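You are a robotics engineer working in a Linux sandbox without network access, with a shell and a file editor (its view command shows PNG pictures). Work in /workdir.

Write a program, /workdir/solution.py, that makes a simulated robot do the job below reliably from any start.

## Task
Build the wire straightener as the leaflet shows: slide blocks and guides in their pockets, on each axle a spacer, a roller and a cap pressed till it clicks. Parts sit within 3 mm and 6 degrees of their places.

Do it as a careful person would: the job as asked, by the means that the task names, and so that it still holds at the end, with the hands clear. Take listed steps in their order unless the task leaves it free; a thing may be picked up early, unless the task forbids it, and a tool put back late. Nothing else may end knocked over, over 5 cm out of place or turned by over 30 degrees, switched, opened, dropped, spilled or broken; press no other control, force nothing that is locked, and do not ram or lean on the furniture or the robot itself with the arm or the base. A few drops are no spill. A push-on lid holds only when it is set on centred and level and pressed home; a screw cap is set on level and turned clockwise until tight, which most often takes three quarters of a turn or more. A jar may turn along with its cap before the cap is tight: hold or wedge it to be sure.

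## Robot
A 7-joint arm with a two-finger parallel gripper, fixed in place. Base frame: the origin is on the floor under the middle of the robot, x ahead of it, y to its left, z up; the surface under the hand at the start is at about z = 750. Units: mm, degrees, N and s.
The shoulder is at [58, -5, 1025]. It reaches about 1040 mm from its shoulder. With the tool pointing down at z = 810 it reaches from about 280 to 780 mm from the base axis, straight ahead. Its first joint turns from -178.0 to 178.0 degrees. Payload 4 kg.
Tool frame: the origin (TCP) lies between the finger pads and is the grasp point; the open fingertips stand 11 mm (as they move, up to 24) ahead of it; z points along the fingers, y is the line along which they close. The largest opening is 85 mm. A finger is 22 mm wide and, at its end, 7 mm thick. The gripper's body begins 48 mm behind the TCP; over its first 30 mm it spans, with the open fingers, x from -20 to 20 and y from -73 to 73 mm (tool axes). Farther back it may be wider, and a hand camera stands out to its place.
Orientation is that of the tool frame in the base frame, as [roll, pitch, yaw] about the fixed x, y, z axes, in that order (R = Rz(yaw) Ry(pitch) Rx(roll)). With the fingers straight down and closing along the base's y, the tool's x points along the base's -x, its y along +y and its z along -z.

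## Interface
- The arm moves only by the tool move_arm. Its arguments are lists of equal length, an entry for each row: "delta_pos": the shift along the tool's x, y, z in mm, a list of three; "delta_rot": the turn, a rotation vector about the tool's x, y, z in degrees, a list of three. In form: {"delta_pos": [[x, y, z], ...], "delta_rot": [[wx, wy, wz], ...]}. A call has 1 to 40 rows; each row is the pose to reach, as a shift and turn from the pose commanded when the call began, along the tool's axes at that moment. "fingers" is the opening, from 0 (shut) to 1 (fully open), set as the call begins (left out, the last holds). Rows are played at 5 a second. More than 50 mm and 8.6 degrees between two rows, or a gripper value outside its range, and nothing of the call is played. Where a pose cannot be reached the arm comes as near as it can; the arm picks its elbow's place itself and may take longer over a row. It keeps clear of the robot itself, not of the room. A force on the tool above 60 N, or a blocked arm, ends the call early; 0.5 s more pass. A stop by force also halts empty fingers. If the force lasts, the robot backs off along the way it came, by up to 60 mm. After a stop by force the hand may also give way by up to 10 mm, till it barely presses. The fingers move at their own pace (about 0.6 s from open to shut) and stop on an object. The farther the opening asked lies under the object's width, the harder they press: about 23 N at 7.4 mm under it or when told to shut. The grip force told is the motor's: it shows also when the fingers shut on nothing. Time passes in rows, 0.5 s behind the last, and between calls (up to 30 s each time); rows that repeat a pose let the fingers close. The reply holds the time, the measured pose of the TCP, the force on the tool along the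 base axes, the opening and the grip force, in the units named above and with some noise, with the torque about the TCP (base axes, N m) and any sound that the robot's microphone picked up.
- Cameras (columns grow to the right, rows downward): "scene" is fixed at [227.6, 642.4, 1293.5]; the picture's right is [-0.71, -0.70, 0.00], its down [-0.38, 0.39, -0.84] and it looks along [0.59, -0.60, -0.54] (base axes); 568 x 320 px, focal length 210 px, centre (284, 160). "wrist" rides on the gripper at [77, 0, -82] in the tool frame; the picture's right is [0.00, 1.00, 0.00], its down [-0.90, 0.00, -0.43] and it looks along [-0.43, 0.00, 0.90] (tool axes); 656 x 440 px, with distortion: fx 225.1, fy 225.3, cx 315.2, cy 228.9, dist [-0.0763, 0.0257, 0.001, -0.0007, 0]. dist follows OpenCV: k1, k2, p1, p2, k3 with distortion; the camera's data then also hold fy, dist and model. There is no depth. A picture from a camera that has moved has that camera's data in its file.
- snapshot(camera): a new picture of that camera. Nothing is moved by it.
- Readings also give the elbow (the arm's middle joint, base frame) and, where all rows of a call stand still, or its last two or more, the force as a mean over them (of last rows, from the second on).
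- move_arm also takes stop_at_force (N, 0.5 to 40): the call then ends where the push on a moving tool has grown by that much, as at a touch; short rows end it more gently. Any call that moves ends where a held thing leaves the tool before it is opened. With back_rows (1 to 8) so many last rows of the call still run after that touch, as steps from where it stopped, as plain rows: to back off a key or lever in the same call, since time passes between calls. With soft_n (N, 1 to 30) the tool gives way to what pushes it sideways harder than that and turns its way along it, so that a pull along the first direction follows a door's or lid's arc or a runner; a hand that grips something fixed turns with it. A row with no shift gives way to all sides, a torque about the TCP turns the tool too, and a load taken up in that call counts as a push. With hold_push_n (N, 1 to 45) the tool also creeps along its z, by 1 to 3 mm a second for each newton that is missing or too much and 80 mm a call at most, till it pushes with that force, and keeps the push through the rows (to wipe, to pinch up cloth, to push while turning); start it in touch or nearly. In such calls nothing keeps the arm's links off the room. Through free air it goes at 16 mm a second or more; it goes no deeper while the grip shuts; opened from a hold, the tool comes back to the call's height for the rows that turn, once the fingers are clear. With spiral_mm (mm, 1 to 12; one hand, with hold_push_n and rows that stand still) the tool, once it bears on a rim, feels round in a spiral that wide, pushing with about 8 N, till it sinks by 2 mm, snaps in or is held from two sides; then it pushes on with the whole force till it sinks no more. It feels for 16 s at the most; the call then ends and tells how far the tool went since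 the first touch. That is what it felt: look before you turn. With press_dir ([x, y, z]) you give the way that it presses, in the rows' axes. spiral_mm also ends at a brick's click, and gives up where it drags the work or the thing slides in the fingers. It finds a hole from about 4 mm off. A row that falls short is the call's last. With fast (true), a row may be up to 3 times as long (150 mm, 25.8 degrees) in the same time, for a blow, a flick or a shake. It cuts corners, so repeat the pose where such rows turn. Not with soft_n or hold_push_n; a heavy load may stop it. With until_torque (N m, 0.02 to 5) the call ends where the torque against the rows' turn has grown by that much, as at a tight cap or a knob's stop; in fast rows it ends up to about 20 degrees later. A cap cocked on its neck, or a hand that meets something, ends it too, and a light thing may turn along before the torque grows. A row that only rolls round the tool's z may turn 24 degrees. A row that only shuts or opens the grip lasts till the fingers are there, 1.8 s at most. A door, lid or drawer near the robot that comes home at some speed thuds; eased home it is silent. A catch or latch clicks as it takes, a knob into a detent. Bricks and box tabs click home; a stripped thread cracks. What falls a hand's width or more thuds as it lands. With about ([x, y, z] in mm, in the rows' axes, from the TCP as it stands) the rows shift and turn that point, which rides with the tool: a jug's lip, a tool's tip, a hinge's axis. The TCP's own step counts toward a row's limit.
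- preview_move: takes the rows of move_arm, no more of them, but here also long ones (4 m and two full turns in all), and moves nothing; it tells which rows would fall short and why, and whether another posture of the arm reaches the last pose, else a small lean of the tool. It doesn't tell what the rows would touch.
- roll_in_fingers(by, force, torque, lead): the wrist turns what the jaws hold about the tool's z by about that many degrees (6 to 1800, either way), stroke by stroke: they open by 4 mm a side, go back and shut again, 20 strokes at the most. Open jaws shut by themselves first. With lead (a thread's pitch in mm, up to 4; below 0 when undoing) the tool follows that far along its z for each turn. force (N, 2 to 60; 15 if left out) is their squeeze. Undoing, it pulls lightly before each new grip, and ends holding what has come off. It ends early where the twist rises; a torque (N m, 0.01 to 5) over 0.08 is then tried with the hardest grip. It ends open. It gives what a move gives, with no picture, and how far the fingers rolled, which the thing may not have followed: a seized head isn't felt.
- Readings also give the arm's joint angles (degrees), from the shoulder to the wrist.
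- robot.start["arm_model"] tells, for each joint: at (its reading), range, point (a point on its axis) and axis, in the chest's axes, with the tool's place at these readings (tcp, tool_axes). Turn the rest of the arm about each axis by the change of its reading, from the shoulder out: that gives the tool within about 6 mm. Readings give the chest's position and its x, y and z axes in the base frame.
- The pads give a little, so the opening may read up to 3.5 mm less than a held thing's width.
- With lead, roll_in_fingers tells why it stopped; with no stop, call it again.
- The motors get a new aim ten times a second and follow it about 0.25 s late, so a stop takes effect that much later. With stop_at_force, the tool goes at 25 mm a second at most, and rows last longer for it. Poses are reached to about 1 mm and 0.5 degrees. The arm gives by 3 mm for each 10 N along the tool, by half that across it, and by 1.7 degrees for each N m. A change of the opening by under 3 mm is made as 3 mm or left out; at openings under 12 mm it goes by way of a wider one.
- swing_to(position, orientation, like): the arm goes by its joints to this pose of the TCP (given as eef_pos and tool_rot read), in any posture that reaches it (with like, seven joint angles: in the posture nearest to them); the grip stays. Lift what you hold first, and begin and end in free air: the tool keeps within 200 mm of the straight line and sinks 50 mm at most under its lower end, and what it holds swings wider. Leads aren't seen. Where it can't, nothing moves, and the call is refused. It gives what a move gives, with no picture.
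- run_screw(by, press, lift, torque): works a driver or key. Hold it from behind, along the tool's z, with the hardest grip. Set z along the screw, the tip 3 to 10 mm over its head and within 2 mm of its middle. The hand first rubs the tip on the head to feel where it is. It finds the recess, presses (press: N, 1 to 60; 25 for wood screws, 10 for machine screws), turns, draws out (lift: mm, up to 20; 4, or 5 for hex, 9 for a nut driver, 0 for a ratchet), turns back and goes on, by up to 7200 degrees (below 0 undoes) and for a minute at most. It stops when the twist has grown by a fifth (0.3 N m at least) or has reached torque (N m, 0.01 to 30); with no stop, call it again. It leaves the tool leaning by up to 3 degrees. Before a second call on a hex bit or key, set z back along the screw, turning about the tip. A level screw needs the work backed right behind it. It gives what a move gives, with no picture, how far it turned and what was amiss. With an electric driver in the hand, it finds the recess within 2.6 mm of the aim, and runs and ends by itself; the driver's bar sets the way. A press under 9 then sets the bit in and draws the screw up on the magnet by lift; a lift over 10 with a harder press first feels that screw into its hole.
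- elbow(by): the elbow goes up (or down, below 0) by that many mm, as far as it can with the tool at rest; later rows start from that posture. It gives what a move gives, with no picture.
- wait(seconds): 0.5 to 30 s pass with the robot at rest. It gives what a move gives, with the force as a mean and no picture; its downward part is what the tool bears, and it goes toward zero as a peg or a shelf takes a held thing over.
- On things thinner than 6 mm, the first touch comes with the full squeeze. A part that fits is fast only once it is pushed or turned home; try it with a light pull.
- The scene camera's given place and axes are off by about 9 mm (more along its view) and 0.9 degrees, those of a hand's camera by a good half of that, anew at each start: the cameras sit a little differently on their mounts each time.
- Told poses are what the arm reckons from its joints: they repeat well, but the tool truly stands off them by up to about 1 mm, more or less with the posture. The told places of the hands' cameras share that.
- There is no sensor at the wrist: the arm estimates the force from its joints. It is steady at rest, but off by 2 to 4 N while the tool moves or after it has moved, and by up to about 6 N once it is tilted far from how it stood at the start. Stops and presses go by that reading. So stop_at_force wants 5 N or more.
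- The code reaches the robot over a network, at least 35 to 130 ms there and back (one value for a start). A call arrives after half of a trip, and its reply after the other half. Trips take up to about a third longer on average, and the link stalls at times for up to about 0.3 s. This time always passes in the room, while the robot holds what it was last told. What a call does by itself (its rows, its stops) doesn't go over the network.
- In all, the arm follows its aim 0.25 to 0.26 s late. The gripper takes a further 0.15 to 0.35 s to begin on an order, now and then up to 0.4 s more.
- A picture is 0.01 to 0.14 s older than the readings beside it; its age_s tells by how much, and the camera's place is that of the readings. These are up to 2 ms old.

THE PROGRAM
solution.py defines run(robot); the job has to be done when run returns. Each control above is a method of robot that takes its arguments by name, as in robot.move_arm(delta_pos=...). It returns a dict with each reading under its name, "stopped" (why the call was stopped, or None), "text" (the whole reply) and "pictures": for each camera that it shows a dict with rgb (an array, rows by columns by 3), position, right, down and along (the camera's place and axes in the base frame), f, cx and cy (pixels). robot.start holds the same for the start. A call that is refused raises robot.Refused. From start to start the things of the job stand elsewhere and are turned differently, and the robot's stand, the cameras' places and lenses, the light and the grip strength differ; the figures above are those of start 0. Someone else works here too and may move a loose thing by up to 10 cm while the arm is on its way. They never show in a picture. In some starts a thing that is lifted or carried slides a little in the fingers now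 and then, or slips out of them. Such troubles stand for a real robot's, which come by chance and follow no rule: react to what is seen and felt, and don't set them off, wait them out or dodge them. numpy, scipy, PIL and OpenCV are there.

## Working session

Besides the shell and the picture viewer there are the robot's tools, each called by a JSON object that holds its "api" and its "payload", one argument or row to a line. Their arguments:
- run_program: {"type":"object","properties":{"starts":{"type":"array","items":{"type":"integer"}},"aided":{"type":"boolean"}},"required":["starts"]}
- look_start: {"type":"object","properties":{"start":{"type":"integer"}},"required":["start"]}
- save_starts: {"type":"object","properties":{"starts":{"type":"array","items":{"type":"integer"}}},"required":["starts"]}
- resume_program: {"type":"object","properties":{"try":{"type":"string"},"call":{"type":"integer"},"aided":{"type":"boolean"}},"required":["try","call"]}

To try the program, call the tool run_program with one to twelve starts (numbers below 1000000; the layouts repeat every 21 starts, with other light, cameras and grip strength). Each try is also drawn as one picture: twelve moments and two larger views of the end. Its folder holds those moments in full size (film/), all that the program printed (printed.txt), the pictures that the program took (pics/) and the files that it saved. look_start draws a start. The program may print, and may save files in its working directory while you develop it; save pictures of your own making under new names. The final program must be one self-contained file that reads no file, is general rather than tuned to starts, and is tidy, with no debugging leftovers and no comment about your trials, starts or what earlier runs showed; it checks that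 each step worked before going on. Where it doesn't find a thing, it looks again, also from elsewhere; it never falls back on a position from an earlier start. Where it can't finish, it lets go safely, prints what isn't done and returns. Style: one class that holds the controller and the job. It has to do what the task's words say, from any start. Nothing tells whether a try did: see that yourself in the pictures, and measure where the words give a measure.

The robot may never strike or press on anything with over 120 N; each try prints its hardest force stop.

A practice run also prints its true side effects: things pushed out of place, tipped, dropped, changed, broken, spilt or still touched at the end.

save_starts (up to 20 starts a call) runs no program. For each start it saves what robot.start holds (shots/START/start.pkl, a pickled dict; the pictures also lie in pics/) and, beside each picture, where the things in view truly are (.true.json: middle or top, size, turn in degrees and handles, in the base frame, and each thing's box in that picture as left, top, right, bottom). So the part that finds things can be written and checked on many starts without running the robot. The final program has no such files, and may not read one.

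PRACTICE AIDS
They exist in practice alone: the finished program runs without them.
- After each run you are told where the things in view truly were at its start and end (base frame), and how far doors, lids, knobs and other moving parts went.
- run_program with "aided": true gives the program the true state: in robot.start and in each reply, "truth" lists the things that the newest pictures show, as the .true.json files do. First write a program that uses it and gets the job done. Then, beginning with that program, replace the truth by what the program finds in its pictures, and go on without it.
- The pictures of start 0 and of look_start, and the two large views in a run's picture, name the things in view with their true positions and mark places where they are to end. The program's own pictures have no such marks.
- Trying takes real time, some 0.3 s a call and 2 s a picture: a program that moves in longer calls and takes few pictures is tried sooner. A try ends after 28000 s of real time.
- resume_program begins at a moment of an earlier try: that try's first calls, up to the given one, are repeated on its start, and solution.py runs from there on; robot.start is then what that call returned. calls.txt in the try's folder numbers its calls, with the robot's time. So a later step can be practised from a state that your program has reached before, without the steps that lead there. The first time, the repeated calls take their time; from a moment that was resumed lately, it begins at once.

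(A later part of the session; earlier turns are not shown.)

```bash
cd /workdir; cat src/4_shapes.py src/5_find.py
```

```text
    # ---------------------------------------------------------------- fitting shapes to pictures

    @staticmethod
    def outline(vertices, colour, pitch):
        """Points on the edges of a convex body; each is (place, direction, the two faces' normals, outward)."""
        hull, rows = ConvexHull(vertices), []
        for i, neighbours in enumerate(hull.neighbors):
            for j in neighbours[neighbours > i]:
                one, other = hull.equations[[i, j], :3]
                a, b = vertices[np.intersect1d(hull.simplices[i], hull.simplices[j])]
                count = round(norm(b - a) / pitch + 0.4) if one @ other < 0.9999 else 0
                rows += [(a + (k + 0.5) / count * (b - a), unit(b - a), one, other, one + other) for k in range(count)]
        return colour, np.array(rows)

    def make_shapes(self):
        """The corners and the outlines (by colour class) of the things that are looked for."""
        def body(size, is_round, bevel):
            half = np.array(size) / 2
            if is_round:
                return np.vstack([circle(radius, side * z) for side in (-1, 1)
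                                  for radius, z in ((half[0], half[2] - bevel), (half[0] - bevel, half[2]))])
            return np.vstack([grid(*[(-1, 1)] * 3) * (half - bevel * (1 - axis)) for axis in (X, Y, Z)])

        shapes = {}
        for kind, spec in KINDS.items():
            vertices = body(spec.size, spec.round, spec.bevel)
            colour = "mirror" if kind == "roller" else spec.colour
            shapes[kind] = SimpleNamespace(vertices=vertices, outlines=[self.outline(vertices, colour, 2.5)])
        rows = [(point, np.cross(Z, unit(point * [1, 1, 0])), side * Z, 0 * Z, outward * point * [1, 1, 0])
                for side in (-1, 1) for radius, outward in zip(RING_RADII, (-1, 1))
                for point in circle(radius, side * KINDS["roller"].size[2] / 2)]
        shapes["roller"].outlines.append(("dark", np.array(rows)))
        shapes["board"] = SimpleNamespace(outlines=[self.outline(body(BOARD_SIZE, False, 0.3), "brown", 12)])
        # The bed's rim counts only where it is seen from inside, as elsewhere its shadow shows beside it.
        half, rows = np.array(BED_SIZE) / 2 - 0.25, []
        for (out, along), side in product(((X, Y), (Y, X)), (-1, 1)):
            rows += [(side * out * half + place * along + (BED_SIZE[2] - 0.25) * Z, along, -side * out, 0 * Z, side * out)
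                     for place in np.arange(3 - half @ along, half @ along - 2, 3)]
        shapes["bed"] = SimpleNamespace(outlines=[("iron", np.array(rows))])
        return shapes

    def edges(self, view, name, pose, reach, hiders):
        """Looks for a shape's outline up to `reach` pixels from where a pose puts it.

        Gives the outline's visible points, the directions across it, how far off the edge was found, how clear it is,
        and the size of a pixel there.
        """
        eye, found = self.camera(view)[:3, 3], []
        steps = np.arange(-2 * round(reach) - 4, 2 * round(reach) + 5) / 2
        for colour, rows in self.shapes[name].outlines:
            rows = rows @ pose[:3, :3].T
            at = rows[:, 0] + pose[:3, 3]
            sight = unit(eye - at)
            one, other = np.einsum("nki,ni->kn", rows[:, 2:4], sight)
            marking = ~rows[:, 3].any(1)
            shown = np.where(marking, one > 0.3, (one > 0) != (other > 0)) & (abs(np.sum(rows[:, 1] * sight, 1)) < 0.9)
            shown[shown] = ~self.blocked(at[shown], eye, hiders)
            rows, at, across = rows[shown], at[shown], unit(np.cross(rows[shown, 1], sight[shown]))
            across *= np.sign(np.sum(across * rows[:, 4], 1))[:, None]
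            here = self.project(view, at)
            way = self.project(view, at + across) - here
            pixels = here[:, None] + steps[:, None] * unit(way)[:, None]
            inside = ((pixels > 1) & (pixels < np.array(view.rgb.shape[1::-1]) - 2)).all((1, 2))
            rgb, member = self.read(view, "rgb", pixels), np.atleast_3d(self.read(view, colour, pixels))
            slope = norm(rgb[:, 4:-2] - rgb[:, 2:-4], axis=-1)
            inner, outer = member[:, :-6], member[:, 6:]
            drop = np.max(np.sqrt(inner) * (1 - outer) * (inner > outer + 0.1), -1)
            response = slope * (drop + 0.02) * np.exp(-0.5 * (steps[3:-3] / reach) ** 2)
            each, best = np.arange(len(at)), response[:, 1:-1].argmax(1) + 1
            off = steps[best + 3] + self.peak(*(slope[each, best + k] for k in (-1, 0, 1))) / 2
            pixel = 1 / (norm(way, axis=1) + 1e-6)
            clear = ramp(drop[each, best], 0, 0.35) * ramp(slope[each, best], 0.005, 0.02)
            found.append([values[inside] for values in (at, across, off * pixel, clear, pixel)])
        return [np.concatenate(values) for values in zip(*found)]

    def fit(self, name, start, views, hiders, freedom, reaches=(7, 6, 4, 3, 2, 2)):
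        """Fits a shape's outline to the views; gives its pose and the share of the outline that doesn't match.

        Each of several views may be off a little by itself, as the arm's readings are.
        """
        prior = np.eye(6 + 3 * len(views)) / (0.6 if len(views) > 1 else 0.01) ** 2
        prior[:3, :3], prior[3:6, 3:6] = freedom[0], freedom[1] * np.degrees(1) ** 2
        hiders = [hiders + self.fingers_in(view) for view in views]
        state, pose = np.zeros(len(prior)), start
        for reach in reaches:
            rows, data = [], []
            for k, view in enumerate(views):
                own = slice(6 + 3 * k, 9 + 3 * k)
                at, across, *found = self.edges(view, name, shift(state[own]) @ pose, reach, hiders[k])
                rows.append(np.zeros((len(at), len(prior))))
                rows[-1][:, :6] = np.c_[across, np.cross(at - pose[:3, 3], across)]
                rows[-1][:, own] = across
                data.append(found)
            rows, (off, clear, pixel) = np.vstack(rows), np.hstack(data)
            if clear.sum() < 6:
                return start, 1.0
            change = 0 * state
            for scale in (reach, reach / 2, reach / 4):
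                weights = clear / pixel ** 2 / (1 + ((off - rows @ change) / (pixel * scale)) ** 2) ** 2
                change = np.linalg.solve(rows.T * weights @ rows + prior, rows.T @ (weights * off) - prior @ state)
            state += change
            pose = shift(state[:3] + start[:3, 3]) @ turn(np.degrees(state[3:6])) @ shift(-start[:3, 3]) @ start
        return pose, 1 - np.mean(clear * np.exp(-0.5 * ((off - rows @ change) / (0.5 * pixel + 0.2)) ** 2))

    def turn_right_way(self, part, views, hiders):
        """Tells a part's two ends apart by its axle, hole or eyelet, and notes whether the views showed enough."""
        size, evidence = KINDS[part.kind].size, 0.0
        if part.kind == "guide":
            normals, layer, sign = np.repeat([Y, -Y], 6, 0), "yellow", -1
            points = normals * size[1] / 2 + EYELET_HEIGHT * Z + np.tile(circle(3.5, 0, 6)[:, [0, 2, 1]], (2, 1))
        elif part.kind == "block":
            normals, layer, sign, points = np.tile(Z, (6, 1)), "blue", -1, circle(1, size[2] / 2 + 4, 6)
        else:
            normals, layer, sign, points = np.tile(-Z, (6, 1)), "dark", 1, circle(1.5, -size[2] / 2, 6)
        poses = part.pose, part.pose @ turn(Y, 180)
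        for view, (pose, side) in product(views, zip(poses, (1, -1))):
            at, eye = carry(pose, points), self.camera(view)[:3, 3]
            facing = ramp(np.sum(normals @ pose[:3, :3].T * unit(eye - at), 1), 0.2, 0.6)
            facing *= ~self.blocked(at, eye, hiders) * (self.sample(view, "clear", at) > 0.99)
            evidence += side * sign * facing @ (self.sample(view, layer, at) - 0.45) / 6
        if part.kind == "block" and abs(part.pose[2, 2]) > 0.6:
            evidence = part.pose[2, 2]
        part.sure = part.kind in ("spacer", "roller") or abs(evidence) > 0.2
        part.pose = poses[int(evidence < 0 if abs(evidence) > 0.1 and part.kind not in ("spacer", "roller")
                              else part.pose[2, 2] < 0)]
        part.marked = part.pose[:3, :3] @ normals[0]

    # ---------------------------------------------------------------- finding things

    def ground(self, points):
        """The height of what is fixed or fitted under these points."""
        heights = np.full(points.shape[:-1], self.table)
        for body in self.slabs() + self.bed_fittings() + self.fitted_bodies():
            local = abs((points[..., :2] - body.pose[:2, 3]) @ body.pose[:2, :2])
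            over = norm(local, axis=-1) < body.half[0] if body.cylinder else (local < body.half[:2]).all(-1)
            heights[over] = np.maximum(heights[over], body.pose[2, 3] + body.half[2])
        return heights

    @staticmethod
    def match(image, points, size, yaws):
        """Where a rectangle best covers the image's 1s, with -1s before it and to its sides: the quality and the pose."""
        pitch = norm(points[0, 1] - points[0, 0])
        half = int((np.hypot(*size[:2]) / 2 + 30) / pitch)
        cells = grid(*[np.arange(-half, half + 1) * pitch] * 2).reshape(2 * half + 1, -1, 2)
        results = []
        for yaw in yaws:
            local = cells @ turn(Z, yaw)[:2, :2]
            out = (abs(local) - np.array(size[:2]) / 2).max(-1)
            inside, around = out < 0, (out > 0) & (out < 30) & (local[..., 0] < size[0] / 2)
            kernel = inside / inside.sum() - around / around.sum()
            _, best, _, (col, row) = cv2.minMaxLoc(cv2.filter2D(image, -1, kernel / 2, borderType=cv2.BORDER_CONSTANT))
            results.append((best, shift(points[row, col]) @ turn(Z, yaw)))
        return max(results, key=lambda result: result[0])

    def find_board(self):
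        """Finds the board roughly, from high above, and takes its wood as the measure of colour."""
        points = self.plane(shift((self.table + BOARD_SIZE[2]) * Z), np.arange(250, 1050, 4), np.arange(-600, 900, 4))
        rgb, self.board, self.bed = np.zeros(points.shape), None, None
        for count, aside in enumerate(self.random.uniform(-30, 30) + np.array([220, 30, -200, 400])):
            view = self.look_at(np.array([580, aside, self.table]), Z - 0.3 * X, 390, spin=0)
            rgb += self.sample(view, "rgb", points) * (self.sample(view, "clear", points) > 0.99)[..., None]
            seen, shares = rgb.any(-1), rgb / (rgb.sum(-1, keepdims=True) + 0.02)
            warm = shares[..., 0] - shares[..., 1]
            wood = (2 * ramp(warm - np.percentile(warm[seen], 10), 0.02, 0.09) - 1) * seen  # as against the green mat
            quality, top = self.match(wood, points, BOARD_SIZE, np.arange(-30, 31, 2))
            if count and quality > 0.66 - 0.08 * count:
                self.board = top @ shift(-BOARD_SIZE[2] / 2 * Z)
                self.white = WOOD / np.median(shares[seen & (self.ground(points) > self.table)], 0)
                return
        raise RuntimeError("the kit board can't be found")

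    def find_furniture(self, views):
        """Marks off the shelf and the leaflet behind the board, and the carton beside it (without views: on both sides)."""
        floor, back = self.board @ shift(-BOARD_SIZE[2] / 2 * Z), BOARD_SIZE[0] / 2 + FREE_BEHIND
        self.furniture = [span(floor, (back, 600), (-900, -60), (-20, 700)),
                          span(floor @ shift(back * X) @ turn(Y, 15), (0, 400), (-100, 900), (-100, 700))]
        xs, ys = np.arange(-300, back - 30, 3), np.arange(-600, 601, 3)
        brown = np.ones((len(xs), len(ys)), bool)
        if views:
            brown = self.votes(views, "brown", self.plane(floor, xs, ys), 900)[0] > 0.85
        brown &= abs(ys) > BOARD_SIZE[1] / 2 + 25
        brown = cv2.morphologyEx(brown.astype(np.uint8), cv2.MORPH_OPEN, np.ones((30, 30), np.uint8))
        for col, row, cols, rows, _ in cv2.connectedComponentsWithStats(brown)[2][1:]:
            near = min(ys[col], ys[col + cols - 1], key=abs)
            self.furniture.append(span(floor, (xs[row] - 3, xs[row + rows - 1] + 3), (0.995 * near, 2 * near),
                                       (0, CARTON_HEIGHT)))

    def find_bed(self, views):
        """Finds the bed on the board; tells whether it did."""
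        self.bed = None
        points = self.plane(self.board @ shift((BOARD_SIZE[2] / 2 + BED_SIZE[2]) * Z),
                            *(np.arange(-size / 2, size / 2, 2) for size in BOARD_SIZE[:2]))
        _, top = self.match(2 * self.votes(views, "iron", points)[0] - 1, points, BED_SIZE, [0])
        top[:3, :3] = self.board[:3, :3]
        self.bed = top @ shift(-BED_SIZE[2] * Z)
        self.bed, misfit = self.fit("bed", self.bed, views, self.bed_fittings(), RESTING)
        return misfit < 0.55

    def survey(self):
        """Looks the bench over for loose parts; where need be, it first finds the board, the bed and the camera's place."""
        afresh = not self.oriented
        if afresh:
            self.find_board()
            self.find_furniture([])
        stray = self.random.uniform(-35, 35, 2) * (not afresh)
        views = []
        for x, ys, spin in ((-125, SURVEY_ROW, 0), (-10, SURVEY_ROW[::-1], 180), (120, SURVEY_ROW, 180)):
            views += [self.look_at(target, Z - 0.2 * X + np.append(stray / 100, 0), 250, spin=spin)
                      for target in carry(self.board, grid([x], ys, [0]) + [*stray, 0])]
        if afresh:
            if not self.calibrate(views):
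                raise RuntimeError("the camera couldn't be calibrated")
            self.board, misfit = self.fit("board", self.board, views, [], RESTING, (22, 16, 10, 5, 3, 2, 2))
            self.find_furniture(views)
            if misfit > 0.55 or not self.find_bed(views):
                raise RuntimeError("the board and the bed can't be made out")
            self.oriented = True
        self.loose = []
        self.scan(views, self.board[:3, 3] - 85 * X, (295, 520))

    def votes(self, views, colour, points, farthest=440):
        """The mean of a class over the views that show each point, and how many they are."""
        total, count = np.zeros((2,) + points.shape[:-1], np.float32)
        walls, fittings = self.furniture + self.slabs(), self.bed_fittings() + self.fitted_bodies()
        by_bed = self.gaps(points[..., None, :], self.slabs()[1:], 60) < 60
        for view in views:
            pixels, eye = self.project(view, points), self.camera(view)[:3, 3]
            value = self.read(view, colour, pixels)
            seen = (self.read(view, "clear", pixels) > 0.99) & ((points - eye) ** 2 @ np.ones(3) < farthest ** 2)
            missed = seen & (value < 0.3)
            seen[missed] = ~self.blocked(points[missed], eye, walls)
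            missed &= seen & by_bed
            seen[missed] = ~self.blocked(points[missed], eye, fittings)
            total += seen * value
            count += seen
        return total / np.maximum(count, 2), count

    def spots(self, views, colour, middle, half):
        """Places where the views agree on a colour, the likeliest first."""
        pitch = 2.5
        points = self.plane(shift(middle), *(np.arange(-reach, reach, pitch) for reach in half))
        points[..., 2] = self.ground(points) + (11 if colour == "dark" else 6)

        def share(name, blur):
            return cv2.GaussianBlur(self.votes(views, name, points)[0], (0, 0), blur / pitch)

        scores = np.sqrt(share("steel", 7) * share("dark", 7)) * 1.4 if colour == "dark" else share(colour, 3.5)
        tops = (scores > 0.35) & (scores == cv2.dilate(scores, np.ones((9, 9), np.uint8)))
        return points[tops][np.argsort(-scores[tops])]

    @staticmethod
    def probes(kind):
        """Points on a part's hull; points that should show its colour and points that shouldn't; and their weights."""
        size = np.array(KINDS[kind].size, float)
        if KINDS[kind].round:
            hull = np.vstack([circle(size[0] / 2, z * size[2] / 2, 10) for z in (-1, 0, 1)])
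        else:
            hull = np.delete(grid(*[(-1, 0, 1)] * 3), 13, 0) * size / 2
        within, beyond = hull * (1 - 3 / size), hull * (1 + 4 / size)
        if kind == "roller":
            within, beyond = (circle(radius, size[2] / 2, 14) for radius in (np.mean(RING_RADII), 13))
        return hull, np.vstack([within, beyond]), np.repeat([1, -1], len(within)) / len(within)

    def guesses(self, kind, point, views):
        """Rough poses of a part resting near a point, with their scores: the best of each way to stand, lie or lean."""
        spec, pitch = KINDS[kind], 1.5
        size, (hull, probes, weights) = spec.size, self.probes(kind)
        half = int((14 + norm(size) / 2) / pitch) + 4
        cells = self.plane(shift(point), *[np.arange(-half, half + 1) * pitch] * 2)
        floor = self.ground(cells)
        levels = floor.min() + pitch * np.arange(-4, (np.ptp(floor) + norm(size)) / pitch + 5)
        volume = self.votes(views, spec.colour, cells[:, :, None] * [1, 1, 0] + levels[:, None] * Z)[0].ravel()
        steps = grid(*[np.arange(-8, 9)] * 2)
        steps = steps[(norm(steps, axis=1) < 8.5) & (steps.sum(1) % 2 == 0)]
        origins = ((half + steps) @ [len(floor), 1]).astype(int)
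        if spec.round:
            ways = [(0, [0], [0])] + [(90, yaws, [0]) for yaws in np.arange(0, 360, 12).reshape(2, 3, 5).swapaxes(0, 1)]
        else:
            ways = [(0, [0], spins) for spins in np.arange(0, 180, 10).reshape(2, -1)]
            ways += [(90, np.arange(0, 180, 12), [spin]) for spin in (0, 90)]
        ways += [(tilt, np.arange(0, 360, 24), [0] if spec.round else np.arange(0, 180, 30)) for tilt in (28, 48, 70)]
        found = []
        for tilt, yaws, spins in ways:
            turns = (turn(Z, np.ravel(yaws))[:, None] @ turn(Y, tilt) @ turn(Z, spins)).reshape(-1, 4, 4)
            outer, probed = carry(turns, hull)[:, None], carry(turns, probes)[:, None]
            under, beside = (origins[:, None] + np.rint(points[..., :2] / pitch).astype(int) @ [len(floor), 1]
                             for points in (outer, probed))
            heights = (floor.ravel()[under] - outer[..., 2]).max(-1)
            layers = np.rint((heights[..., None] + probed[..., 2] - levels[0]) / pitch).astype(int)
            scores = volume[beside * len(levels) + layers] @ weights
            i, j = np.unravel_index(scores.argmax(), scores.shape)
            pose = shift([*(point[:2] + pitch * steps[j]), heights[i, j]]) @ turns[i]
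            found.append(SimpleNamespace(kind=kind, pose=pose, score=scores[i, j], tilt=tilt, examined=False))
        return found

    def identify(self, colour, point, views, others):
        """The part that best explains a spot of colour, if any does."""
        views = [view for view in views if self.sample(view, "clear", point[None])[0] > 0.99]
        views = sorted(views, key=lambda view: norm(self.camera(view)[:3, 3] - point)
                       + 0.4 * norm(self.project(view, point) - view.centre))[:4]
        hiders = [body for body in self.fixtures() + others if self.gaps(point[None, None], [body], 50)[0] < 50]
        guesses = [guess for kind, spec in KINDS.items() if spec.colour == colour
                   for guess in self.guesses(kind, point, views)]
        best = max(guess.score for guess in guesses)
        if best < 0.15:
            return None
        found = [guess for guess in guesses if guess.score > (0.6 if guess.tilt else 0.4) * best]
        for part in found:
            leans = part.tilt % 90 > 0
            part.pose, part.misfit = self.fit(part.kind, part.pose, views, hiders, FREE if leans else RESTING)
            if leans:
                gap = self.gaps(carry(part.pose, self.corners(part.kind))[None], hiders, 8)[0]
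                part.pose, misfit = self.fit(part.kind, shift(-gap * Z) @ part.pose, views, hiders, LEANING, (4, 3, 2, 2))
                part.misfit = misfit + 0.08
            _, probes, weights = self.probes(part.kind)
            score = self.votes(views, colour, carry(part.pose, probes))[0] @ weights
            part.misfit += 0.5 * ramp(score, 0.2, 0.05)
            part.score = 0.4 * score - part.misfit
        part = max(found, key=lambda part: part.score)
        self.turn_right_way(part, views, hiders)
        part.sure &= all(other.score < part.score - 0.1 for other in found
                         if other.kind != part.kind or abs(other.pose[:3, 2] @ part.pose[:3, 2]) < 0.94)
        return part

    def lacking(self):
        """The kinds of which fewer loose parts are known than are still needed."""
        return [kind for kind in KINDS if sum(part.kind == kind for part in self.loose)
                < sum(slot.kind == kind and not slot.filled for slot in self.slots)]

    def scan(self, views, middle, half):
        """Brings the list of loose parts up to date within a rectangle around a point."""
        def shown(point):
            return (abs(point - middle)[:2] < np.subtract(half, 8)).all() and self.votes(views, "dark", point[None])[1] > 1

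        unseen = [part for part in self.loose if not shown(part.pose[:3, 3])]
        self.loose = list(unseen)
        for colour in ("blue", "yellow", "red", "dark"):
            points = self.spots(views, colour, middle, half)
            points = points[self.gaps(points[:, None], self.furniture) > -3]
            on_bed = self.ground(points) > self.table + BOARD_SIZE[2] + 1
            for point, raised in sorted(zip(points, on_bed), key=lambda spot: spot[1]):
                enough = all(KINDS[kind].colour != colour for kind in self.lacking())
                bodies = self.part_bodies()
                if (raised and enough) or self.gaps(point[None, None], bodies)[0] < 3:
                    continue
                part = self.identify(colour, point, views, bodies)
                if part and part.misfit < (0.5 if raised else 0.68) and self.gaps(part.pose[None, None, :3, 3], bodies)[0] > 3:
                    self.loose.append(part)

    def examine(self, part):
        """Looks closely at a part till its pose is certain; gives it as now seen, or None if it isn't there."""
        point, kind, views = part.pose[:3, 3], part.kind, []
        for count in range(1, 6):
            side = turn(Z, (0, 0, 180, 90, 270)[count - 1])[:3, :3] @ unit(part.marked * [1, 1, 0] - 0.05 * X)
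            views.append(self.look_at(point, Z + 0.8 * (count > 1) * side, 175, views))
            if count == 1:
                continue
            self.scan(views, point, (70, 70))
            for other in self.loose:
                other.examined |= norm(other.pose[:3, 3] - point) < 40
            near = [other for other in self.loose if other.kind == kind and norm(other.pose[:3, 3] - point) < 25]
            if not near:
                if count > 2:
                    return None
                continue
            part = min(near, key=lambda other: norm(other.pose[:3, 3] - point))
            if part.sure and part.misfit < 0.3 + 0.05 * count and (count > 2 or part.pose[2, 2] > 0.99):
                break
        return part

    def search(self, point):
        """Looks for parts that have moved or fallen around a point."""
        point = np.append(point[:2], self.table + BOARD_SIZE[2])
        views = []
        for way in (Z, Z - 0.5 * Y, Z + 0.5 * Y):
            views.append(self.look_at(point, way, 260, views))
        self.scan(views, point, (150, 170))
```

```bash
cd /workdir; cat src/6_plan.py src/7_job.py; cat dev/tail.py
```

```text
    # ---------------------------------------------------------------- planning grips

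    @staticmethod
    def alike(kind):
        """The turns that leave a part looking the same."""
        turns = turn(Z, np.arange(0, 360, 10 if KINDS[kind].round else 180))
        return np.vstack([turns, turns @ turn(Y, 180)]) if kind in ("spacer", "roller") else turns

    def grips(self, kind, by_axle):
        """The ways to hold a part: for each turn of the tool in the part's axes, its places along the pads."""
        if (kind, by_axle) in self.grip_lists:
            return self.grip_lists[kind, by_axle]
        spec, found = KINDS[kind], []
        own = self.part_solids(kind, np.eye(4))
        if by_axle:
            sides = [(own[1].pose @ turn(Z, yaw), 2 * own[1].half, 1.0) for yaw in range(0, 180, 15)]
        else:
            sides = [(np.eye(4), spec.size, 0.0)] + [(turn(Z, 90), spec.size, 0.2)] * (not spec.round)
            sides += [(turn(X, 90), spec.size, 0.5)] * (kind != "block")
        for (side, size, penalty), tilt in product(sides, np.arange(-180, 180, 10 if by_axle else 5)):
            long, width, high = size if by_axle else abs(np.array(size) @ side[:3, :3]).round()
            on_line = by_axle or (spec.round and side[2, 2] > 0.5)
            face = grid([0] if on_line else np.arange(0.5 - long / 2, long / 2), [0], np.arange(0.5 - high / 2, high / 2))
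            if spec.round and not on_line:
                face = face[norm(face, axis=1) < long / 2]
            lean = turn(Y, 180 - tilt)
            face = face @ lean[:3, :3]
            places = grid(np.arange(-12, 13, 3), [0], face[:, 2].min() + np.arange(4, 22, 1.25))
            beside = face - places[:, None]
            covered = np.sum((abs(beside[..., 0]) < PAD_HALF_WIDTH - 2.5) & (beside[..., 2] < 0), 1)
            hold = covered if on_line else np.sqrt(covered) * 0.7
            tools = side @ lean @ shift(places - np.interp(width, *FINGER_REACH) * Z)
            costs = penalty + 10 / np.clip(hold, 1, 13) + (places[:, 0] / 14) ** 2 + 0.004 * places[:, 2]
            good = (hold > 3) & (self.hand_gaps(tools, width + 6, own, True) > 2.4)
            if good.any():
                found.append(SimpleNamespace(tools=tools[good], costs=costs[good], width=width))
        self.grip_lists[kind, by_axle] = found
        return found

    def room(self, tools, width, solids, own):
        """The widest extra opening, and the cost of the tightness, with which the hand can come down to a tool pose."""
        fixed, parts = solids
        way = shift(np.outer([0, 10, 25, LIFT], Z)) @ tools
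        for extra, penalty in ((14, 0), (9, 0.3), (5, 0.9)):
            gaps = [min(self.hand_gaps(way, opening, group).min() for opening in (width, width + extra))
                    for group in (fixed, parts)]
            if min(gaps) > 0.9 and self.hand_gaps(way, width + extra, own).min() > 1.9:
                return extra, penalty + max(5 - gaps[1], 0) * 0.25
        return 0, np.inf

    def plan(self, part, goals, goal_costs, most_tilt, worth, by_axle=False):
        """The best grip with which a part can be both picked up and put down at one of the goals."""
        poses = part.pose @ self.alike(part.kind), goals
        solids = self.fixtures(), self.part_bodies(part)
        options = []
        for grip in self.grips(part.kind, by_axle):
            middle, ends = grip.tools[grip.costs.argmin()], []
            for tools, limit in zip((poses[0] @ middle, goals @ middle), (62, most_tilt)):
                tilts = angle(tools[:, :3, 2], -Z)
                ends.append(np.where(tilts < limit, (tilts / 45) ** 2, np.inf))
            if max(costs.min() for costs in ends) < np.inf:
                for pose, costs in zip(poses, ends):
                    fit = np.isfinite(costs)
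                    costs[fit] += self.best_postures(pose[fit] @ middle, EASY_POSTURE, LIFT)[1]
                ends[1] += goal_costs(goals @ middle)
                options.append((grip.costs.min() + ends[0].min() + ends[1].min(), grip, ends))
        best = None
        for bound, grip, ends in sorted(options, key=lambda option: option[0]):
            if bound >= worth:
                break
            tables, extras = [], [{}, {}]
            for pose, costs in zip(poses, ends):
                fit = np.flatnonzero(costs < worth)
                gaps = self.hand_gaps(pose[fit, None] @ grip.tools, grip.width + 4, solids[0] + solids[1], True)
                tables.append(np.full((len(pose), len(grip.tools)), np.inf))
                tables[-1][fit] = np.where(gaps > 1.1, costs[fit, None] + 0.8 * np.maximum(2 - gaps, 0), np.inf)
            while True:
                totals = grip.costs + tables[0].min(0) + tables[1].min(0)
                place = totals.argmin()
                if totals[place] >= worth:
                    break
                rows = [table[:, place].argmin() for table in tables]
                unchecked = [k for k in (0, 1) if rows[k] not in extras[k]]
                if not unchecked:
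                    worth = totals[place]
                    best = SimpleNamespace(start=poses[0][rows[0]], goal=goals[rows[1]], tool=grip.tools[place],
                                           width=grip.width, extras=[extras[k][rows[k]] for k in (0, 1)])
                    break
                k = unchecked[0]
                pose = poses[k][rows[k]]
                extras[k][rows[k]], cost = self.room(pose @ grip.tools[place], grip.width, solids,
                                                     self.part_solids(part.kind, pose))
                tables[k][rows[k]] += cost
        return best

    def plan_fitting(self, part, slot):
        """A plan to bring a part straight into its slot, best with the camera looking down on it there."""
        def view_costs(tools):
            return angle(tools[:, :3, :3] @ (self.lens - 20 * Z), Z) / 40

        goals = self.seat(slot) @ turn(Z, np.arange(0, 360, 10 if KINDS[part.kind].round else 180))
        return self.plan(part, goals, view_costs, 36, 4.3 + 0.3 * slot.tries)

    def free_poses(self, kind, but=None):
        """Poses on the free spots of the board, by ways to rest: standing first, then tilted, then lying."""
        spec = KINDS[kind]
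        points = carry(self.board, grid(np.arange(-135, 20, 15), np.arange(-285, 286, 15), [BOARD_SIZE[2] / 2]))
        free = self.gaps(points[:, None] + 8 * Z, self.part_bodies(but) + self.slabs()[1:] + self.furniture, 90)
        reach = norm((points - self.shoulder)[:, :2], axis=1)
        costs = abs(reach - 520) / 6 - free + norm(points - self.bed[:3, 3], axis=1) / 20
        spots = []
        for _ in range(3):
            spots.append(points[costs.argmin()])
            costs[norm(points - spots[-1], axis=1) < 70] = np.inf
        spins = turn(Z, np.arange(0, 360, 30 if spec.round else 90))
        rests = [np.eye(4)[None]] + [turn(Y, spec.rights * share) @ spins for share in (0.5, 1) if spec.rights]
        rests += [turn(Y, tilt) @ spins for tilt in ((90, 102, 112, 180) if kind == "cap" else (90,))]
        places = shift(spots)[:, None, None] @ turn(Z, np.arange(0, 360, 20))[:, None]
        return [(places @ shift(np.outer(-carry(turns, self.corners(kind))[..., 2].min(1), Z)) @ turns).reshape(-1, 4, 4)
                for turns in rests]

    def plan_staging(self, part):
        """A plan to put a part on a free spot: standing if it can be, else lying so that it can be stood up from there."""
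        for by_axle, goals in product((False, True)[:1 + (part.kind == "block")], self.free_poses(part.kind, part)):
            costs = np.zeros(len(goals))
            if abs(goals[0, 2, 2]) < 0.5:
                lifting = shift(goals[:, :3, 3]) @ self.facing(np.degrees(np.arctan2(*goals[:, 1::-1, 2].T)), -50)
                for tools in (lifting, lifting @ turn(Z, 180)):
                    costs += np.minimum(self.best_postures(tools, EASY_POSTURE, LIFT)[1], 3)
            plan = self.plan(part, goals, lambda tools: costs, 56, 12.0, by_axle)
            if plan:
                return plan
        return None

    # ---------------------------------------------------------------- handling parts

    def arrive(self, tool):
        """Swings to just above a tool pose."""
        joints, costs = self.best_postures(tool[None], (self.joints + EASY_POSTURE) / 2, LIFT)
        if not np.isfinite(costs[0]) or not self.travel(shift(LIFT * Z) @ tool, joints[0]):
            raise RuntimeError("there is no way there")

    def rise(self, by, **options):
        """Moves straight up, and stops pushing on what is below."""
        return self.move(shift((by + self.lag) * Z) @ self.tool, **options)

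    def push(self, by, force, step=1.0):
        """Goes on down by this much, or till the push has grown by the force; tells whether something bore it."""
        return not self.move(shift(-by * Z) @ self.tool, step=step, stop_at_force=force) or self.lag > 2.5

    def check_hold(self):
        if abs(self.opening - self.held.width) > 1.5:
            raise RuntimeError(f"the {self.held.kind} slipped in the fingers, or out of them")

    def pick(self, part, plan):
        """Makes sure from above that the part is still there, grips it and lifts it."""
        self.focus = part.pose[:3, 3]
        self.fingers(plan.width + plan.extras[0])
        self.arrive(plan.start @ plan.tool)
        pose, misfit = self.fit(part.kind, plan.start, [self.look()], self.obstacles(part), NEARBY)
        if misfit > max(0.5, part.misfit + 0.25) or norm(pose[:3, 3] - plan.start[:3, 3]) > 4:
            raise RuntimeError(f"the {part.kind} isn't where it was")
        tool = pose @ plan.tool @ shift(-self.off_centre * Y)
        if self.move(shift(20 * Z) @ tool, step=12, stop_at_force=10):
            self.settle(tool, step=4, stop_at_force=8)
        if self.tool[2, 3] > tool[2, 3] + 2.5:
            raise RuntimeError(f"the fingers met something over the {part.kind}")
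        self.fingers(0)
        if not -2.5 < self.opening - plan.width < 1.5:
            self.fingers(plan.width + plan.extras[0])
            raise RuntimeError(f"the grip on the {part.kind} is wrong")
        grip = inv(self.tool) @ pose
        grip[1, 3] = self.off_centre
        self.held = SimpleNamespace(kind=part.kind, grip=grip, width=self.opening)
        self.loose = [other for other in self.loose if other is not part]
        self.rise(LIFT, step=15)
        self.check_hold()

    def let_go(self, extra):
        """Takes the load off the arm, opens the fingers and draws them up and away."""
        if self.lag > 5:
            self.rise(-3)
        self.fingers(self.held.width + extra)
        self.held = None
        self.rise(LIFT, step=12)

    def see_held(self, view):
        """Finds how the part sits in the fingers, also where it has slid; tells whether it could be made out."""
        start = self.tool @ self.held.grip
        freedom = leeway(self.tool[:3, 2], 0.3, 5), leeway(self.tool[:3, 1], 0.7, 0.3)
        fits = [self.fit(self.held.kind, shift(by * self.tool[:3, 0]) @ start, [view], [], freedom, (3, 2, 2))
                for by in np.arange(-6, 7, 1.5)]
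        pose, misfit = min(fits, key=lambda found: found[1] + 0.02 * norm(found[0][:3, 3] - start[:3, 3]))
        if misfit > 0.55:
            return False
        self.held.grip = inv(self.tool) @ pose
        self.off_centre = (self.off_centre + np.clip(self.held.grip[1, 3], -2.5, 2.5)) / 2
        return True

    def set_down(self, goal, extra):
        """Puts the held part down at a free pose."""
        self.arrive(goal @ inv(self.held.grip))
        self.check_hold()
        tool = goal @ inv(self.held.grip)
        if self.move(shift(12 * Z) @ tool, step=12, stop_at_force=10):
            self.move(shift(-3 * Z) @ tool, step=1.5, stop_at_force=6)
        self.check_hold()
        self.loose.append(SimpleNamespace(kind=self.held.kind, pose=goal, misfit=0.0, sure=False, marked=Z,
                                          examined=False))
        self.let_go(extra)

    def put_aside(self):
        """Sets the held part down as upright as its grip allows."""
        rests = self.free_poses(self.held.kind)
        goals = np.vstack(rests)
        tools = goals @ inv(self.held.grip)
        costs = np.repeat(np.arange(len(rests)), [len(poses) for poses in rests]) + (angle(tools[:, :3, 2], -Z) / 35) ** 2
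        costs += self.best_postures(tools, self.joints, LIFT)[1]
        best = np.argsort(costs)[:60]
        gaps = self.hand_gaps(tools[best], self.held.width + 10, self.obstacles())
        self.set_down(goals[best[np.argmin(costs[best] + np.maximum(1 - gaps, 0))]], 10)

    def see_bed(self, views):
        """The small shift that takes the bed from its known pose to where these views show it, if they do."""
        hiders = self.bed_fittings() + self.part_bodies()
        if self.held:
            hiders += self.part_solids(self.held.kind, self.tool @ self.held.grip)
        bed, misfit = self.fit("bed", self.bed, views, hiders, NEARBY, (3, 2, 2))
        if misfit < 0.5 and norm(bed[:3, 3] - self.bed[:3, 3]) < 2 + len(views) / 2:
            return bed @ inv(self.bed)
        if len(views) > 1:
            self.oriented = False
            raise RuntimeError("the bed isn't where it was")
        return np.eye(4)

    def feel_home(self, seat):
        """Lowers the held part and, once it has found its way in, pushes it home; tells whether it is there."""
        def height():
            self.check_hold()
            return (self.tool @ self.held.grip)[2, 3] - seat[2, 3]

        kind, entry = self.held.kind, KINDS[self.held.kind].entry
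        if not (self.push(height() - entry + 6, 8, step=1.2) or self.push(height() + 8, 8, step=2.5)):
            raise RuntimeError(f"there is nothing under the {kind}")
        if height() < min(entry - 3.5, 6):
            for force in (14, 20):
                if not (self.clicked if kind == "cap" else height() < 2):
                    self.push(height() + force / 2, force)
            if height() < (4.5 if kind == "cap" else 3):
                return True
        self.rise(max(entry + 7 - height(), 4), step=6)
        return False

    def insert(self, slot, plan):
        """Aims the held part at its slot by a picture of both, feels it down to its seat and sees that it sits there."""
        kind, entry = slot.kind, KINDS[slot.kind].entry
        self.arrive(plan.goal @ inv(self.held.grip))
        self.target, self.clicked = slot, False
        for attempt in range(MOST_MISSES):
            self.check_hold()
            self.move(shift((entry + 7) * Z) @ plan.goal @ inv(self.held.grip), step=10, rest=2, stop_at_force=10)
            self.check_hold()
            view = self.look()
            if not self.see_held(view) and attempt:
                raise RuntimeError(f"the {kind} can't be made out in the fingers")
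            seat = shift(AIM_OFFSETS[slot.misses % len(AIM_OFFSETS)]) @ self.see_bed([view]) @ plan.goal
            if not self.settle(shift((entry + 4) * Z) @ seat @ inv(self.held.grip), stop_at_force=8):
                raise RuntimeError(f"the {kind} didn't get over its place")
            if self.feel_home(seat):
                self.let_go(plan.extras[1])
                slot.presses = MOST_PRESSES if self.clicked else 0
                self.note_seated([slot], [self.look()])
                if not slot.filled:
                    raise RuntimeError(f"the {kind} isn't seen in its place")
                return
            slot.misses += 1
        raise RuntimeError(f"the {kind} won't go in")

    def press(self, slot):
        """Presses a cap with the lower edge of the shut fingertips till it clicks."""
        self.fingers(0)
        top = self.seat(slot)[:3, 3] + KINDS["cap"].size[2] / 2 * Z
        yaws, tilts = grid(np.arange(0, 360, 20), [-30, -20, -12, -4, 4, 12, 20, 30]).T
        edges = np.outer(np.sign(tilts), (PAD_HALF_WIDTH - 1) * X) + np.interp(0, *FINGER_REACH) * Z
        tools = shift(top) @ self.facing(yaws, tilts) @ shift(-edges)
        costs = self.best_postures(tools, self.joints, LIFT)[1] + (tilts / 30) ** 2
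        tool = tools[np.argmin(costs + 10 * (self.hand_gaps(tools, 0, self.obstacles(slot)) < 3))]
        self.arrive(tool)
        self.clicked = False
        self.settle(shift(8 * Z) @ tool, step=10, stop_at_force=8)
        slot.presses += 1
        self.push(22 + 8 * slot.presses, 14 + 8 * slot.presses)
        self.rise(LIFT, step=12)
        if self.clicked:
            slot.presses = MOST_PRESSES

    def note_seated(self, slots, views):
        """Notes which of these slots the views show filled."""
        moved = self.see_bed(views)
        for slot in slots:
            seat = moved @ self.seat(slot)
            pose, misfit = self.fit(slot.kind, seat, views, self.fixtures() + self.fitted_bodies(slot), NEARBY)
            slot.filled = (misfit < (0.66 if slot.kind == "roller" else 0.76)
                           and norm(pose[:3, 3] - seat[:3, 3]) < (3.8 if len(views) > 1 else 5.5))

    def inspect(self):
        """Looks at the bed from several sides: which of the uppermost slots are filled, and what lies loose there."""
        views, middle = [], self.bed[:3, 3] + 40 * Z
        for way in (Z - 0.5 * Y, Z - 0.6 * X, Z + 0.5 * Y):
            views.append(self.look_at(middle + 80 * way[1] * Y, way, 190, views))
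        self.bed = self.see_bed(views) @ self.bed
        self.note_seated([slot for slot in self.open_slots() if slot.tries], views)
        self.note_seated([slot for slot in self.slots
                          if slot.filled and not any(over.filled for over in self.stack(slot)[1])], views)
        if self.lacking():
            self.scan(views, middle, (80, 160))

    # ---------------------------------------------------------------- the job

    def stack(self, slot):
        """The slots under this one and those over it."""
        same = [other for other in self.slots if (other.at == slot.at).all()]
        place = [other is slot for other in same].index(True)
        return same[:place], same[place + 1:]

    def open_slots(self):
        """The slots that can be filled now, in the leaflet's order."""
        return [slot for slot in self.slots if not slot.filled and all(under.filled for under in self.stack(slot)[0])]

    def choose(self, kind):
        """The loose part of a kind that promises the least trouble; where there is doubt, as seen from close by."""
        def troubles(part):
            return sum(norm(part.pose[:2, 3] - place[:2]) < 25 for place in self.troubles)

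        def effort(part):
            return troubles(part) + part.misfit + 0.3 * (part.pose[2, 2] < 0.9) + norm(part.pose[:3, 3] - self.shoulder) / 2000

        if not any(part.kind == kind for part in self.loose):
            self.survey()
        part = min((part for part in self.loose if part.kind == kind), key=effort, default=None)
        if part is None:
            raise RuntimeError(f"no {kind} can be found")
        self.focus = part.pose[:3, 3]
        if troubles(part) or not part.sure or part.misfit > 0.35 or part.pose[2, 2] < 0.99:
            part = self.examine(part)
        if part is None:
            raise RuntimeError(f"the {kind} isn't where it was")
        return part

    def in_way(self, part, slot):
        """Whether a loose part lies in a slot or over it."""
        seat, size = self.seat(slot)[:3, 3], KINDS[slot.kind].size
        return (norm(part.pose[:2, 3] - seat[:2]) < (size[0] + KINDS[part.kind].size[0]) / 2
                and carry(part.pose, self.corners(part.kind))[:, 2].max() > seat[2] - size[2] / 2)

    def step(self, slot):
        """Fits a part into the slot, or else brings that part, or another that is in the way, to a better place."""
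        slot.tries += 1
        part = self.choose(slot.kind)
        hindrances = [other for other in self.loose if other is not part and self.in_way(other, slot)]
        plan = not hindrances and self.plan_fitting(part, slot)
        if plan:
            self.pick(part, plan)
            self.insert(slot, plan)
            return
        near = sorted((norm(other.pose[:3, 3] - part.pose[:3, 3]), k) for k, other in enumerate(self.loose))
        for other in hindrances or [self.loose[k] for distance, k in near if distance < 70]:
            plan = self.plan_staging(other)
            if plan:
                self.pick(other, plan)
                self.set_down(plan.goal, plan.extras[1])
                return
        self.troubles += [other.pose[:3, 3] for other in hindrances]
        raise RuntimeError(f"there is no way to fetch the {slot.kind}")

    def free_hand(self):
        """Lifts the hand clear and sets down what it holds; gives the place where a part has slipped out, if one has."""
        place = None
        if self.held:
            self.fingers(0)
            self.held.width = self.opening
            if self.opening < 4:
                place, self.held = self.tool[:3, 3], None
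        if self.tool[2, 3] < self.table + CLEAR_HEIGHT:
            self.rise(self.table + CLEAR_HEIGHT - self.tool[2, 3], step=12)
        if self.held:
            self.put_aside()
        return place

    def recover(self):
        """Frees the hand after a setback, and looks again where it happened."""
        if self.focus is not None:
            self.troubles.append(self.focus)
        fetching, slipped = self.held is None, self.free_hand()
        if not self.oriented:
            return
        if self.target or (slipped is not None and norm(slipped[:2] - self.bed[:2, 3]) < 160):
            self.inspect()
        elif fetching and self.focus is not None:
            self.search(self.focus)
        if slipped is not None and self.lacking():
            self.search(slipped)
            if self.lacking():
                self.survey()

    def advance(self):
        """Does the next thing that is to be done; tells whether there was one."""
        self.focus = self.target = None
        unpressed = [slot for slot in self.slots if slot.kind == "cap" and slot.filled and slot.presses < MOST_PRESSES]
        waiting = [slot for slot in self.open_slots() if slot.tries < MOST_TRIES]
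        doubtful = [part for part in self.loose if part.misfit > 0.5 and not part.examined]
        stage = waiting[0].kind if waiting else None
        if not self.oriented:
            self.survey()
        elif unpressed:
            self.press(unpressed[0])
        elif stage != self.stage:
            self.inspect()
            self.stage = stage
        elif not waiting:
            return False
        elif doubtful:
            doubtful[0].examined = True
            self.examine(doubtful[0])
        else:
            self.step(waiting[0])
        return True

    def build(self):
        """Works through the leaflet, recovering from setbacks, and tells what isn't done."""
        for setbacks in range(MOST_SETBACKS):
            try:
                if setbacks:
                    self.recover()
                while self.advance():
                    pass
                break
            except RuntimeError as setback:
                print(f"setback: {setback}")
        self.finish()

    def finish(self):
        """Leaves the hand empty and clear of the work."""
        try:
            self.free_hand()
        except RuntimeError:
            if self.held:
                self.push(self.tool[2, 3] - self.table, 6, step=4)
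                self.let_go(10)
        missing = [f"the {slot.kind} at {slot.at.tolist()}" for slot in self.slots if not slot.filled]
        print("not done: " + ", ".join(missing) if missing else "the straightener is built")


def run(robot):
    Builder(robot).build()


# ---- development wrapper
import time as _time, traceback as _tb, pickle as _pk
np.set_printoptions(suppress=True, precision=1, linewidth=200)
_LOG = open("log.txt", "w", buffering=1)


class _Robot:
    def __init__(self, robot):
        self._r, self.start, self.Refused = robot, robot.start, robot.Refused
        self.calls, self.time, self.truth, self.pics = 0, robot.start.get("time_s", 0), robot.start.get("truth"), 0

    def __getattr__(self, name):
        def call(**kw):
            r = getattr(self._r, name)(**kw)
            self.calls += 1
            self.time = r.get("time_s", self.time)
            if r.get("truth"):
                self.truth = r["truth"]
            if name == "snapshot":
                self.pics += 1
            elif name != "swing_to" or r["stopped"]:
                o = {k: v for k, v in kw.items() if k not in ("delta_pos", "delta_rot")}
                d = np.array(kw.get("delta_pos", [[0, 0, 0]])[-1])
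                _LOG.write(f"        #{self.calls} {name} {d} {o} -> {np.array(r['eef_pos'])} F{np.array(r['wrist_force'])} w{r['grip_width']} {(r['stopped'] or '')[:70]} {r.get('heard') or ''}\n")
            return r
        return call


def _short(v):
    if isinstance(v, np.ndarray):
        if v.shape == (4, 4):
            return f"<{v[:3, 3]} z{(v[:3, 2] * 100).round().astype(int)} yaw{np.degrees(np.arctan2(v[1, 1], v[0, 1])):.0f}>"
        return str(v) if v.size < 8 else "arr"
    if isinstance(v, SimpleNamespace):
        return "view" if hasattr(v, "rgb") else "{" + " ".join(f"{k}={_short(x)}" for k, x in vars(v).items() if k not in ("marked",)) + "}"
    if isinstance(v, (list, tuple)):
        return "[" + ", ".join(_short(x) for x in v) + "]" if len(v) < 4 else f"list{len(v)}"
    return f"{v:.2f}" if isinstance(v, float) else str(v)


class Dev(Builder):
    depth = 0

    def say(self, text):
        _LOG.write(f"{self.robot.time:6.1f} r{_time.time() - _T0:.0f} #{self.robot.calls} p{self.robot.pics} {' ' * self.depth}{text}\n")

    def look(self):
        view = super().look()
        state = {k: v for k, v in vars(self).items() if k not in ("robot", "shapes", "hand_points", "grip_lists", "last")}
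        _pk.dump((view, state, self.robot.truth), open(f"view{self.robot.pics:03d}.pkl", "wb")) if _SAVE else None
        return view

    def fit(self, name, start, views, hiders, freedom, *a, **k):
        pose, misfit = super().fit(name, start, views, hiders, freedom, *a, **k)
        if not getattr(self, "quiet", 0):
            self.say(f"fit {name} n{len(views)} d{pose[:3, 3] - start[:3, 3]} r{Rotation.from_matrix(pose[:3, :3] @ start[:3, :3].T).as_rotvec(degrees=True)} m{misfit:.2f}")
        return pose, misfit

    def scan(self, *a):
        self.quiet = 1
        super().scan(*a)
        self.quiet = 0


def _wrap(name):
    inner = getattr(Dev, name)

    def method(self, *a, **k):
        self.say(f"> {name} {_short(a) if name in _ARGS else ''}")
        self.depth += 1
        try:
            r = inner(self, *a, **k)
        except RuntimeError as e:
            self.say(f"! {name}: {e}")
            raise
        finally:
            self.depth -= 1
        if r is not None:
            self.say(f"< {name} {_short(r)}")
        if name in ("survey", "search"):
            for p in self.loose:
                self.say("   " + _short(p))
        return r
    setattr(Dev, name, method)


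_SAVE = True
MOST_SETBACKS = 12
_T0 = _time.time()
_ARGS = ("step", "search", "plan_staging", "examine")
for _n in ("survey step examine search plan_fitting plan_staging pick set_down insert recover feel_home inspect "
           "press put_aside note_seated").split():
    if hasattr(Dev, _n):
        _wrap(_n)


def run(robot):
    t = _time.time()
    dev = Dev(_Robot(robot))
    try:
        dev.build()
    except Exception:
        print(_tb.format_exc()[-900:])
    print(f"sim {dev.robot.time:.0f}s calls {dev.robot.calls} pics {dev.robot.pics} real {_time.time() - t:.0f}s")
```

```bash
cd /workdir; export OMP_NUM_THREADS=1 OPENBLAS_NUM_THREADS=1; grep -n "isn't where" runs/015_start134/log.txt | head -5; grep -n "p6[0-9] \|p7[0-2] " runs/015_start134/log.txt | cut -c1-260 | grep -v "fit roller n1 d.* r.*m0.[0-3]" | head -70; cat runs/015_start134/printed.txt
```

```text
424: 444.0 r399 #268 p61  ! step: the roller isn't where it was
442: 463.9 r412 #279 p65   ! pick: the roller isn't where it was
443: 463.9 r412 #279 p65  ! step: the roller isn't where it was
463: 498.6 r436 #295 p71   ! pick: the roller isn't where it was
464: 498.6 r436 #295 p71  ! step: the roller isn't where it was
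424: 444.0 r399 #268 p61  ! step: the roller isn't where it was
425: 444.0 r399 #268 p61 > recover 
427: 445.8 r400 #269 p61  > search [[550.6 418.  767.4]]
428: 457.4 r408 #275 p64     {kind=guide pose=<[ 732.4 -207.1  785.7] z[  0   0 100] yaw170> score=0.06 tilt=0 examined=False misfit=0.10 sure=True}
429: 457.4 r408 #275 p64     {kind=guide pose=<[458.2 -63.  786.3] z[  0   0 100] yaw-175> score=0.08 tilt=0 examined=False misfit=0.15 sure=True}
430: 457.4 r408 #275 p64     {kind=cap pose=<[ 592.2 -286.1  758.5] z[  0   0 100] yaw96> score=0.19 tilt=0 examined=False misfit=0.10 sure=True}
431: 457.4 r408 #275 p64     {kind=cap pose=<[685.3 -85.4 769.8] z[  0   0 100] yaw94> score=0.23 tilt=0 examined=False misfit=0.06 sure=True}
432: 457.4 r408 #275 p64     {kind=cap pose=<[529.6 -13.3 769.8] z[  0   0 100] yaw91> score=0.22 tilt=0 examined=False misfit=0.05 sure=True}
433: 457.4 r408 #275 p64     {kind=cap pose=<[ 668.2 -173.1  769.8] z[  0   0 100] yaw97> score=0.21 tilt=0 examined=False misfit=0.05 sure=True}
434: 457.4 r408 #275 p64     {kind=cap pose=<[531.5  75.4 769.9] z[  0   0 100] yaw86> score=0.23 tilt=0 examined=False misfit=0.06 sure=True}
435: 457.4 r408 #275 p64     {kind=roller pose=<[608.9 447.1 758. ] z[  0   0 100] yaw91> score=-0.00 tilt=0 examined=False misfit=0.28 sure=True}
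436: 457.4 r408 #275 p64 > step [{kind=roller at=[-14. -33.] filled=False tries=1 misses=0 presses=0}]
437: 457.4 r408 #275 p64  > plan_fitting 
438: 457.4 r408 #275 p64  < plan_fitting {start=<[608.9 447.1 758. ] z[  0   0 100] yaw-19> goal=<[717.2  46.7 810.3] z[  0  -1 100] yaw-10> tool=<[ 1.4  0.  21.4] z[-34   0 -94] yaw90> width=32.00 extras=[14, 14]}
439: 457.4 r408 #275 p64  > pick 
441: 463.9 r412 #279 p65   fit roller n1 d[ 0.9 -0.2  0. ] r[-0.   0.  -0.1] m0.64
442: 463.9 r412 #279 p65   ! pick: the roller isn't where it was
443: 463.9 r412 #279 p65  ! step: the roller isn't where it was
444: 463.9 r412 #279 p65 > recover 
446: 466.3 r413 #280 p65  > search [[608.9 447.1 758. ]]
447: 482.8 r425 #287 p68     {kind=guide pose=<[ 732.4 -207.1  785.7] z[  0   0 100] yaw170> score=0.06 tilt=0 examined=False misfit=0.10 sure=True}
448: 482.8 r425 #287 p68     {kind=guide pose=<[458.2 -63.  786.3] z[  0   0 100] yaw-175> score=0.08 tilt=0 examined=False misfit=0.15 sure=True}
449: 482.8 r425 #287 p68     {kind=cap pose=<[ 592.2 -286.1  758.5] z[  0   0 100] yaw96> score=0.19 tilt=0 examined=False misfit=0.10 sure=True}
450: 482.8 r425 #287 p68     {kind=cap pose=<[685.3 -85.4 769.8] z[  0   0 100] yaw94> score=0.23 tilt=0 examined=False misfit=0.06 sure=True}
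451: 482.8 r425 #287 p68     {kind=cap pose=<[529.6 -13.3 769.8] z[  0   0 100] yaw91> score=0.22 tilt=0 examined=False misfit=0.05 sure=True}
452: 482.8 r425 #287 p68     {kind=cap pose=<[ 668.2 -173.1  769.8] z[  0   0 100] yaw97> score=0.21 tilt=0 examined=False misfit=0.05 sure=True}
453: 482.8 r425 #287 p68     {kind=cap pose=<[531.5  75.4 769.9] z[  0   0 100] yaw86> score=0.23 tilt=0 examined=False misfit=0.06 sure=True}
454: 482.8 r425 #287 p68     {kind=roller pose=<[609.1 447.6 758.1] z[  0   0 100] yaw83> score=0.11 tilt=0 examined=False misfit=0.23 sure=True}
455: 482.8 r425 #287 p68 > step [{kind=roller at=[-14. -33.] filled=False tries=2 misses=0 presses=0}]
456: 482.8 r425 #287 p68  > examine [{kind=roller pose=<[609.1 447.6 758.1] z[  0   0 100] yaw83> score=0.11 tilt=0 examined=False misfit=0.23 sure=True}]
457: 493.0 r432 #292 p70  < examine {kind=roller pose=<[609.1 446.8 758.1] z[  0   0 100] yaw93> score=0.26 tilt=0 examined=True misfit=0.14 sure=True}
458: 493.0 r432 #292 p70  > plan_fitting 
459: 493.0 r432 #292 p70  < plan_fitting {start=<[609.1 446.8 758.1] z[  0   0 100] yaw-17> goal=<[717.2  46.7 810.3] z[  0  -1 100] yaw-10> tool=<[ 1.4  0.  21.4] z[-34   0 -94] yaw90> width=32.00 extras=[14, 14]}
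460: 493.0 r432 #292 p70  > pick 
462: 498.6 r436 #295 p71   fit roller n1 d[1.1 0.3 0. ] r[ 0.   0.  -0.1] m0.65
463: 498.6 r436 #295 p71   ! pick: the roller isn't where it was
464: 498.6 r436 #295 p71  ! step: the roller isn't where it was
465: 498.6 r436 #295 p71 > recover 
467: 500.9 r438 #296 p71  > search [[609.1 446.8 758.1]]
camera calibrated on 1853 matches, to 0.27 mm
setback: the roller isn't where it was
setback: the roller isn't where it was
setback: the roller isn't where it was
setback: the roller isn't where it was
setback: the roller isn't where it was
setback: the roller isn't where it was
setback: the roller isn't where it was
setback: the roller isn't where it was
setback: the roller isn't where it was
setback: the roller isn't where it was
setback: the roller isn't where it was
setback: the roller isn't where it was
not done: the roller at [-14.0, -33.0], the cap at [14.0, 66.0], the cap at [14.0, 0.0], the cap at [14.0, -66.0], the cap at [-14.0, 33.0], the cap at [-14.0, -33.0], the guide at [0.0, 112.0], the guide at [0.0, -112.0]
sim 826s calls 456 pics 125 real 688s
```

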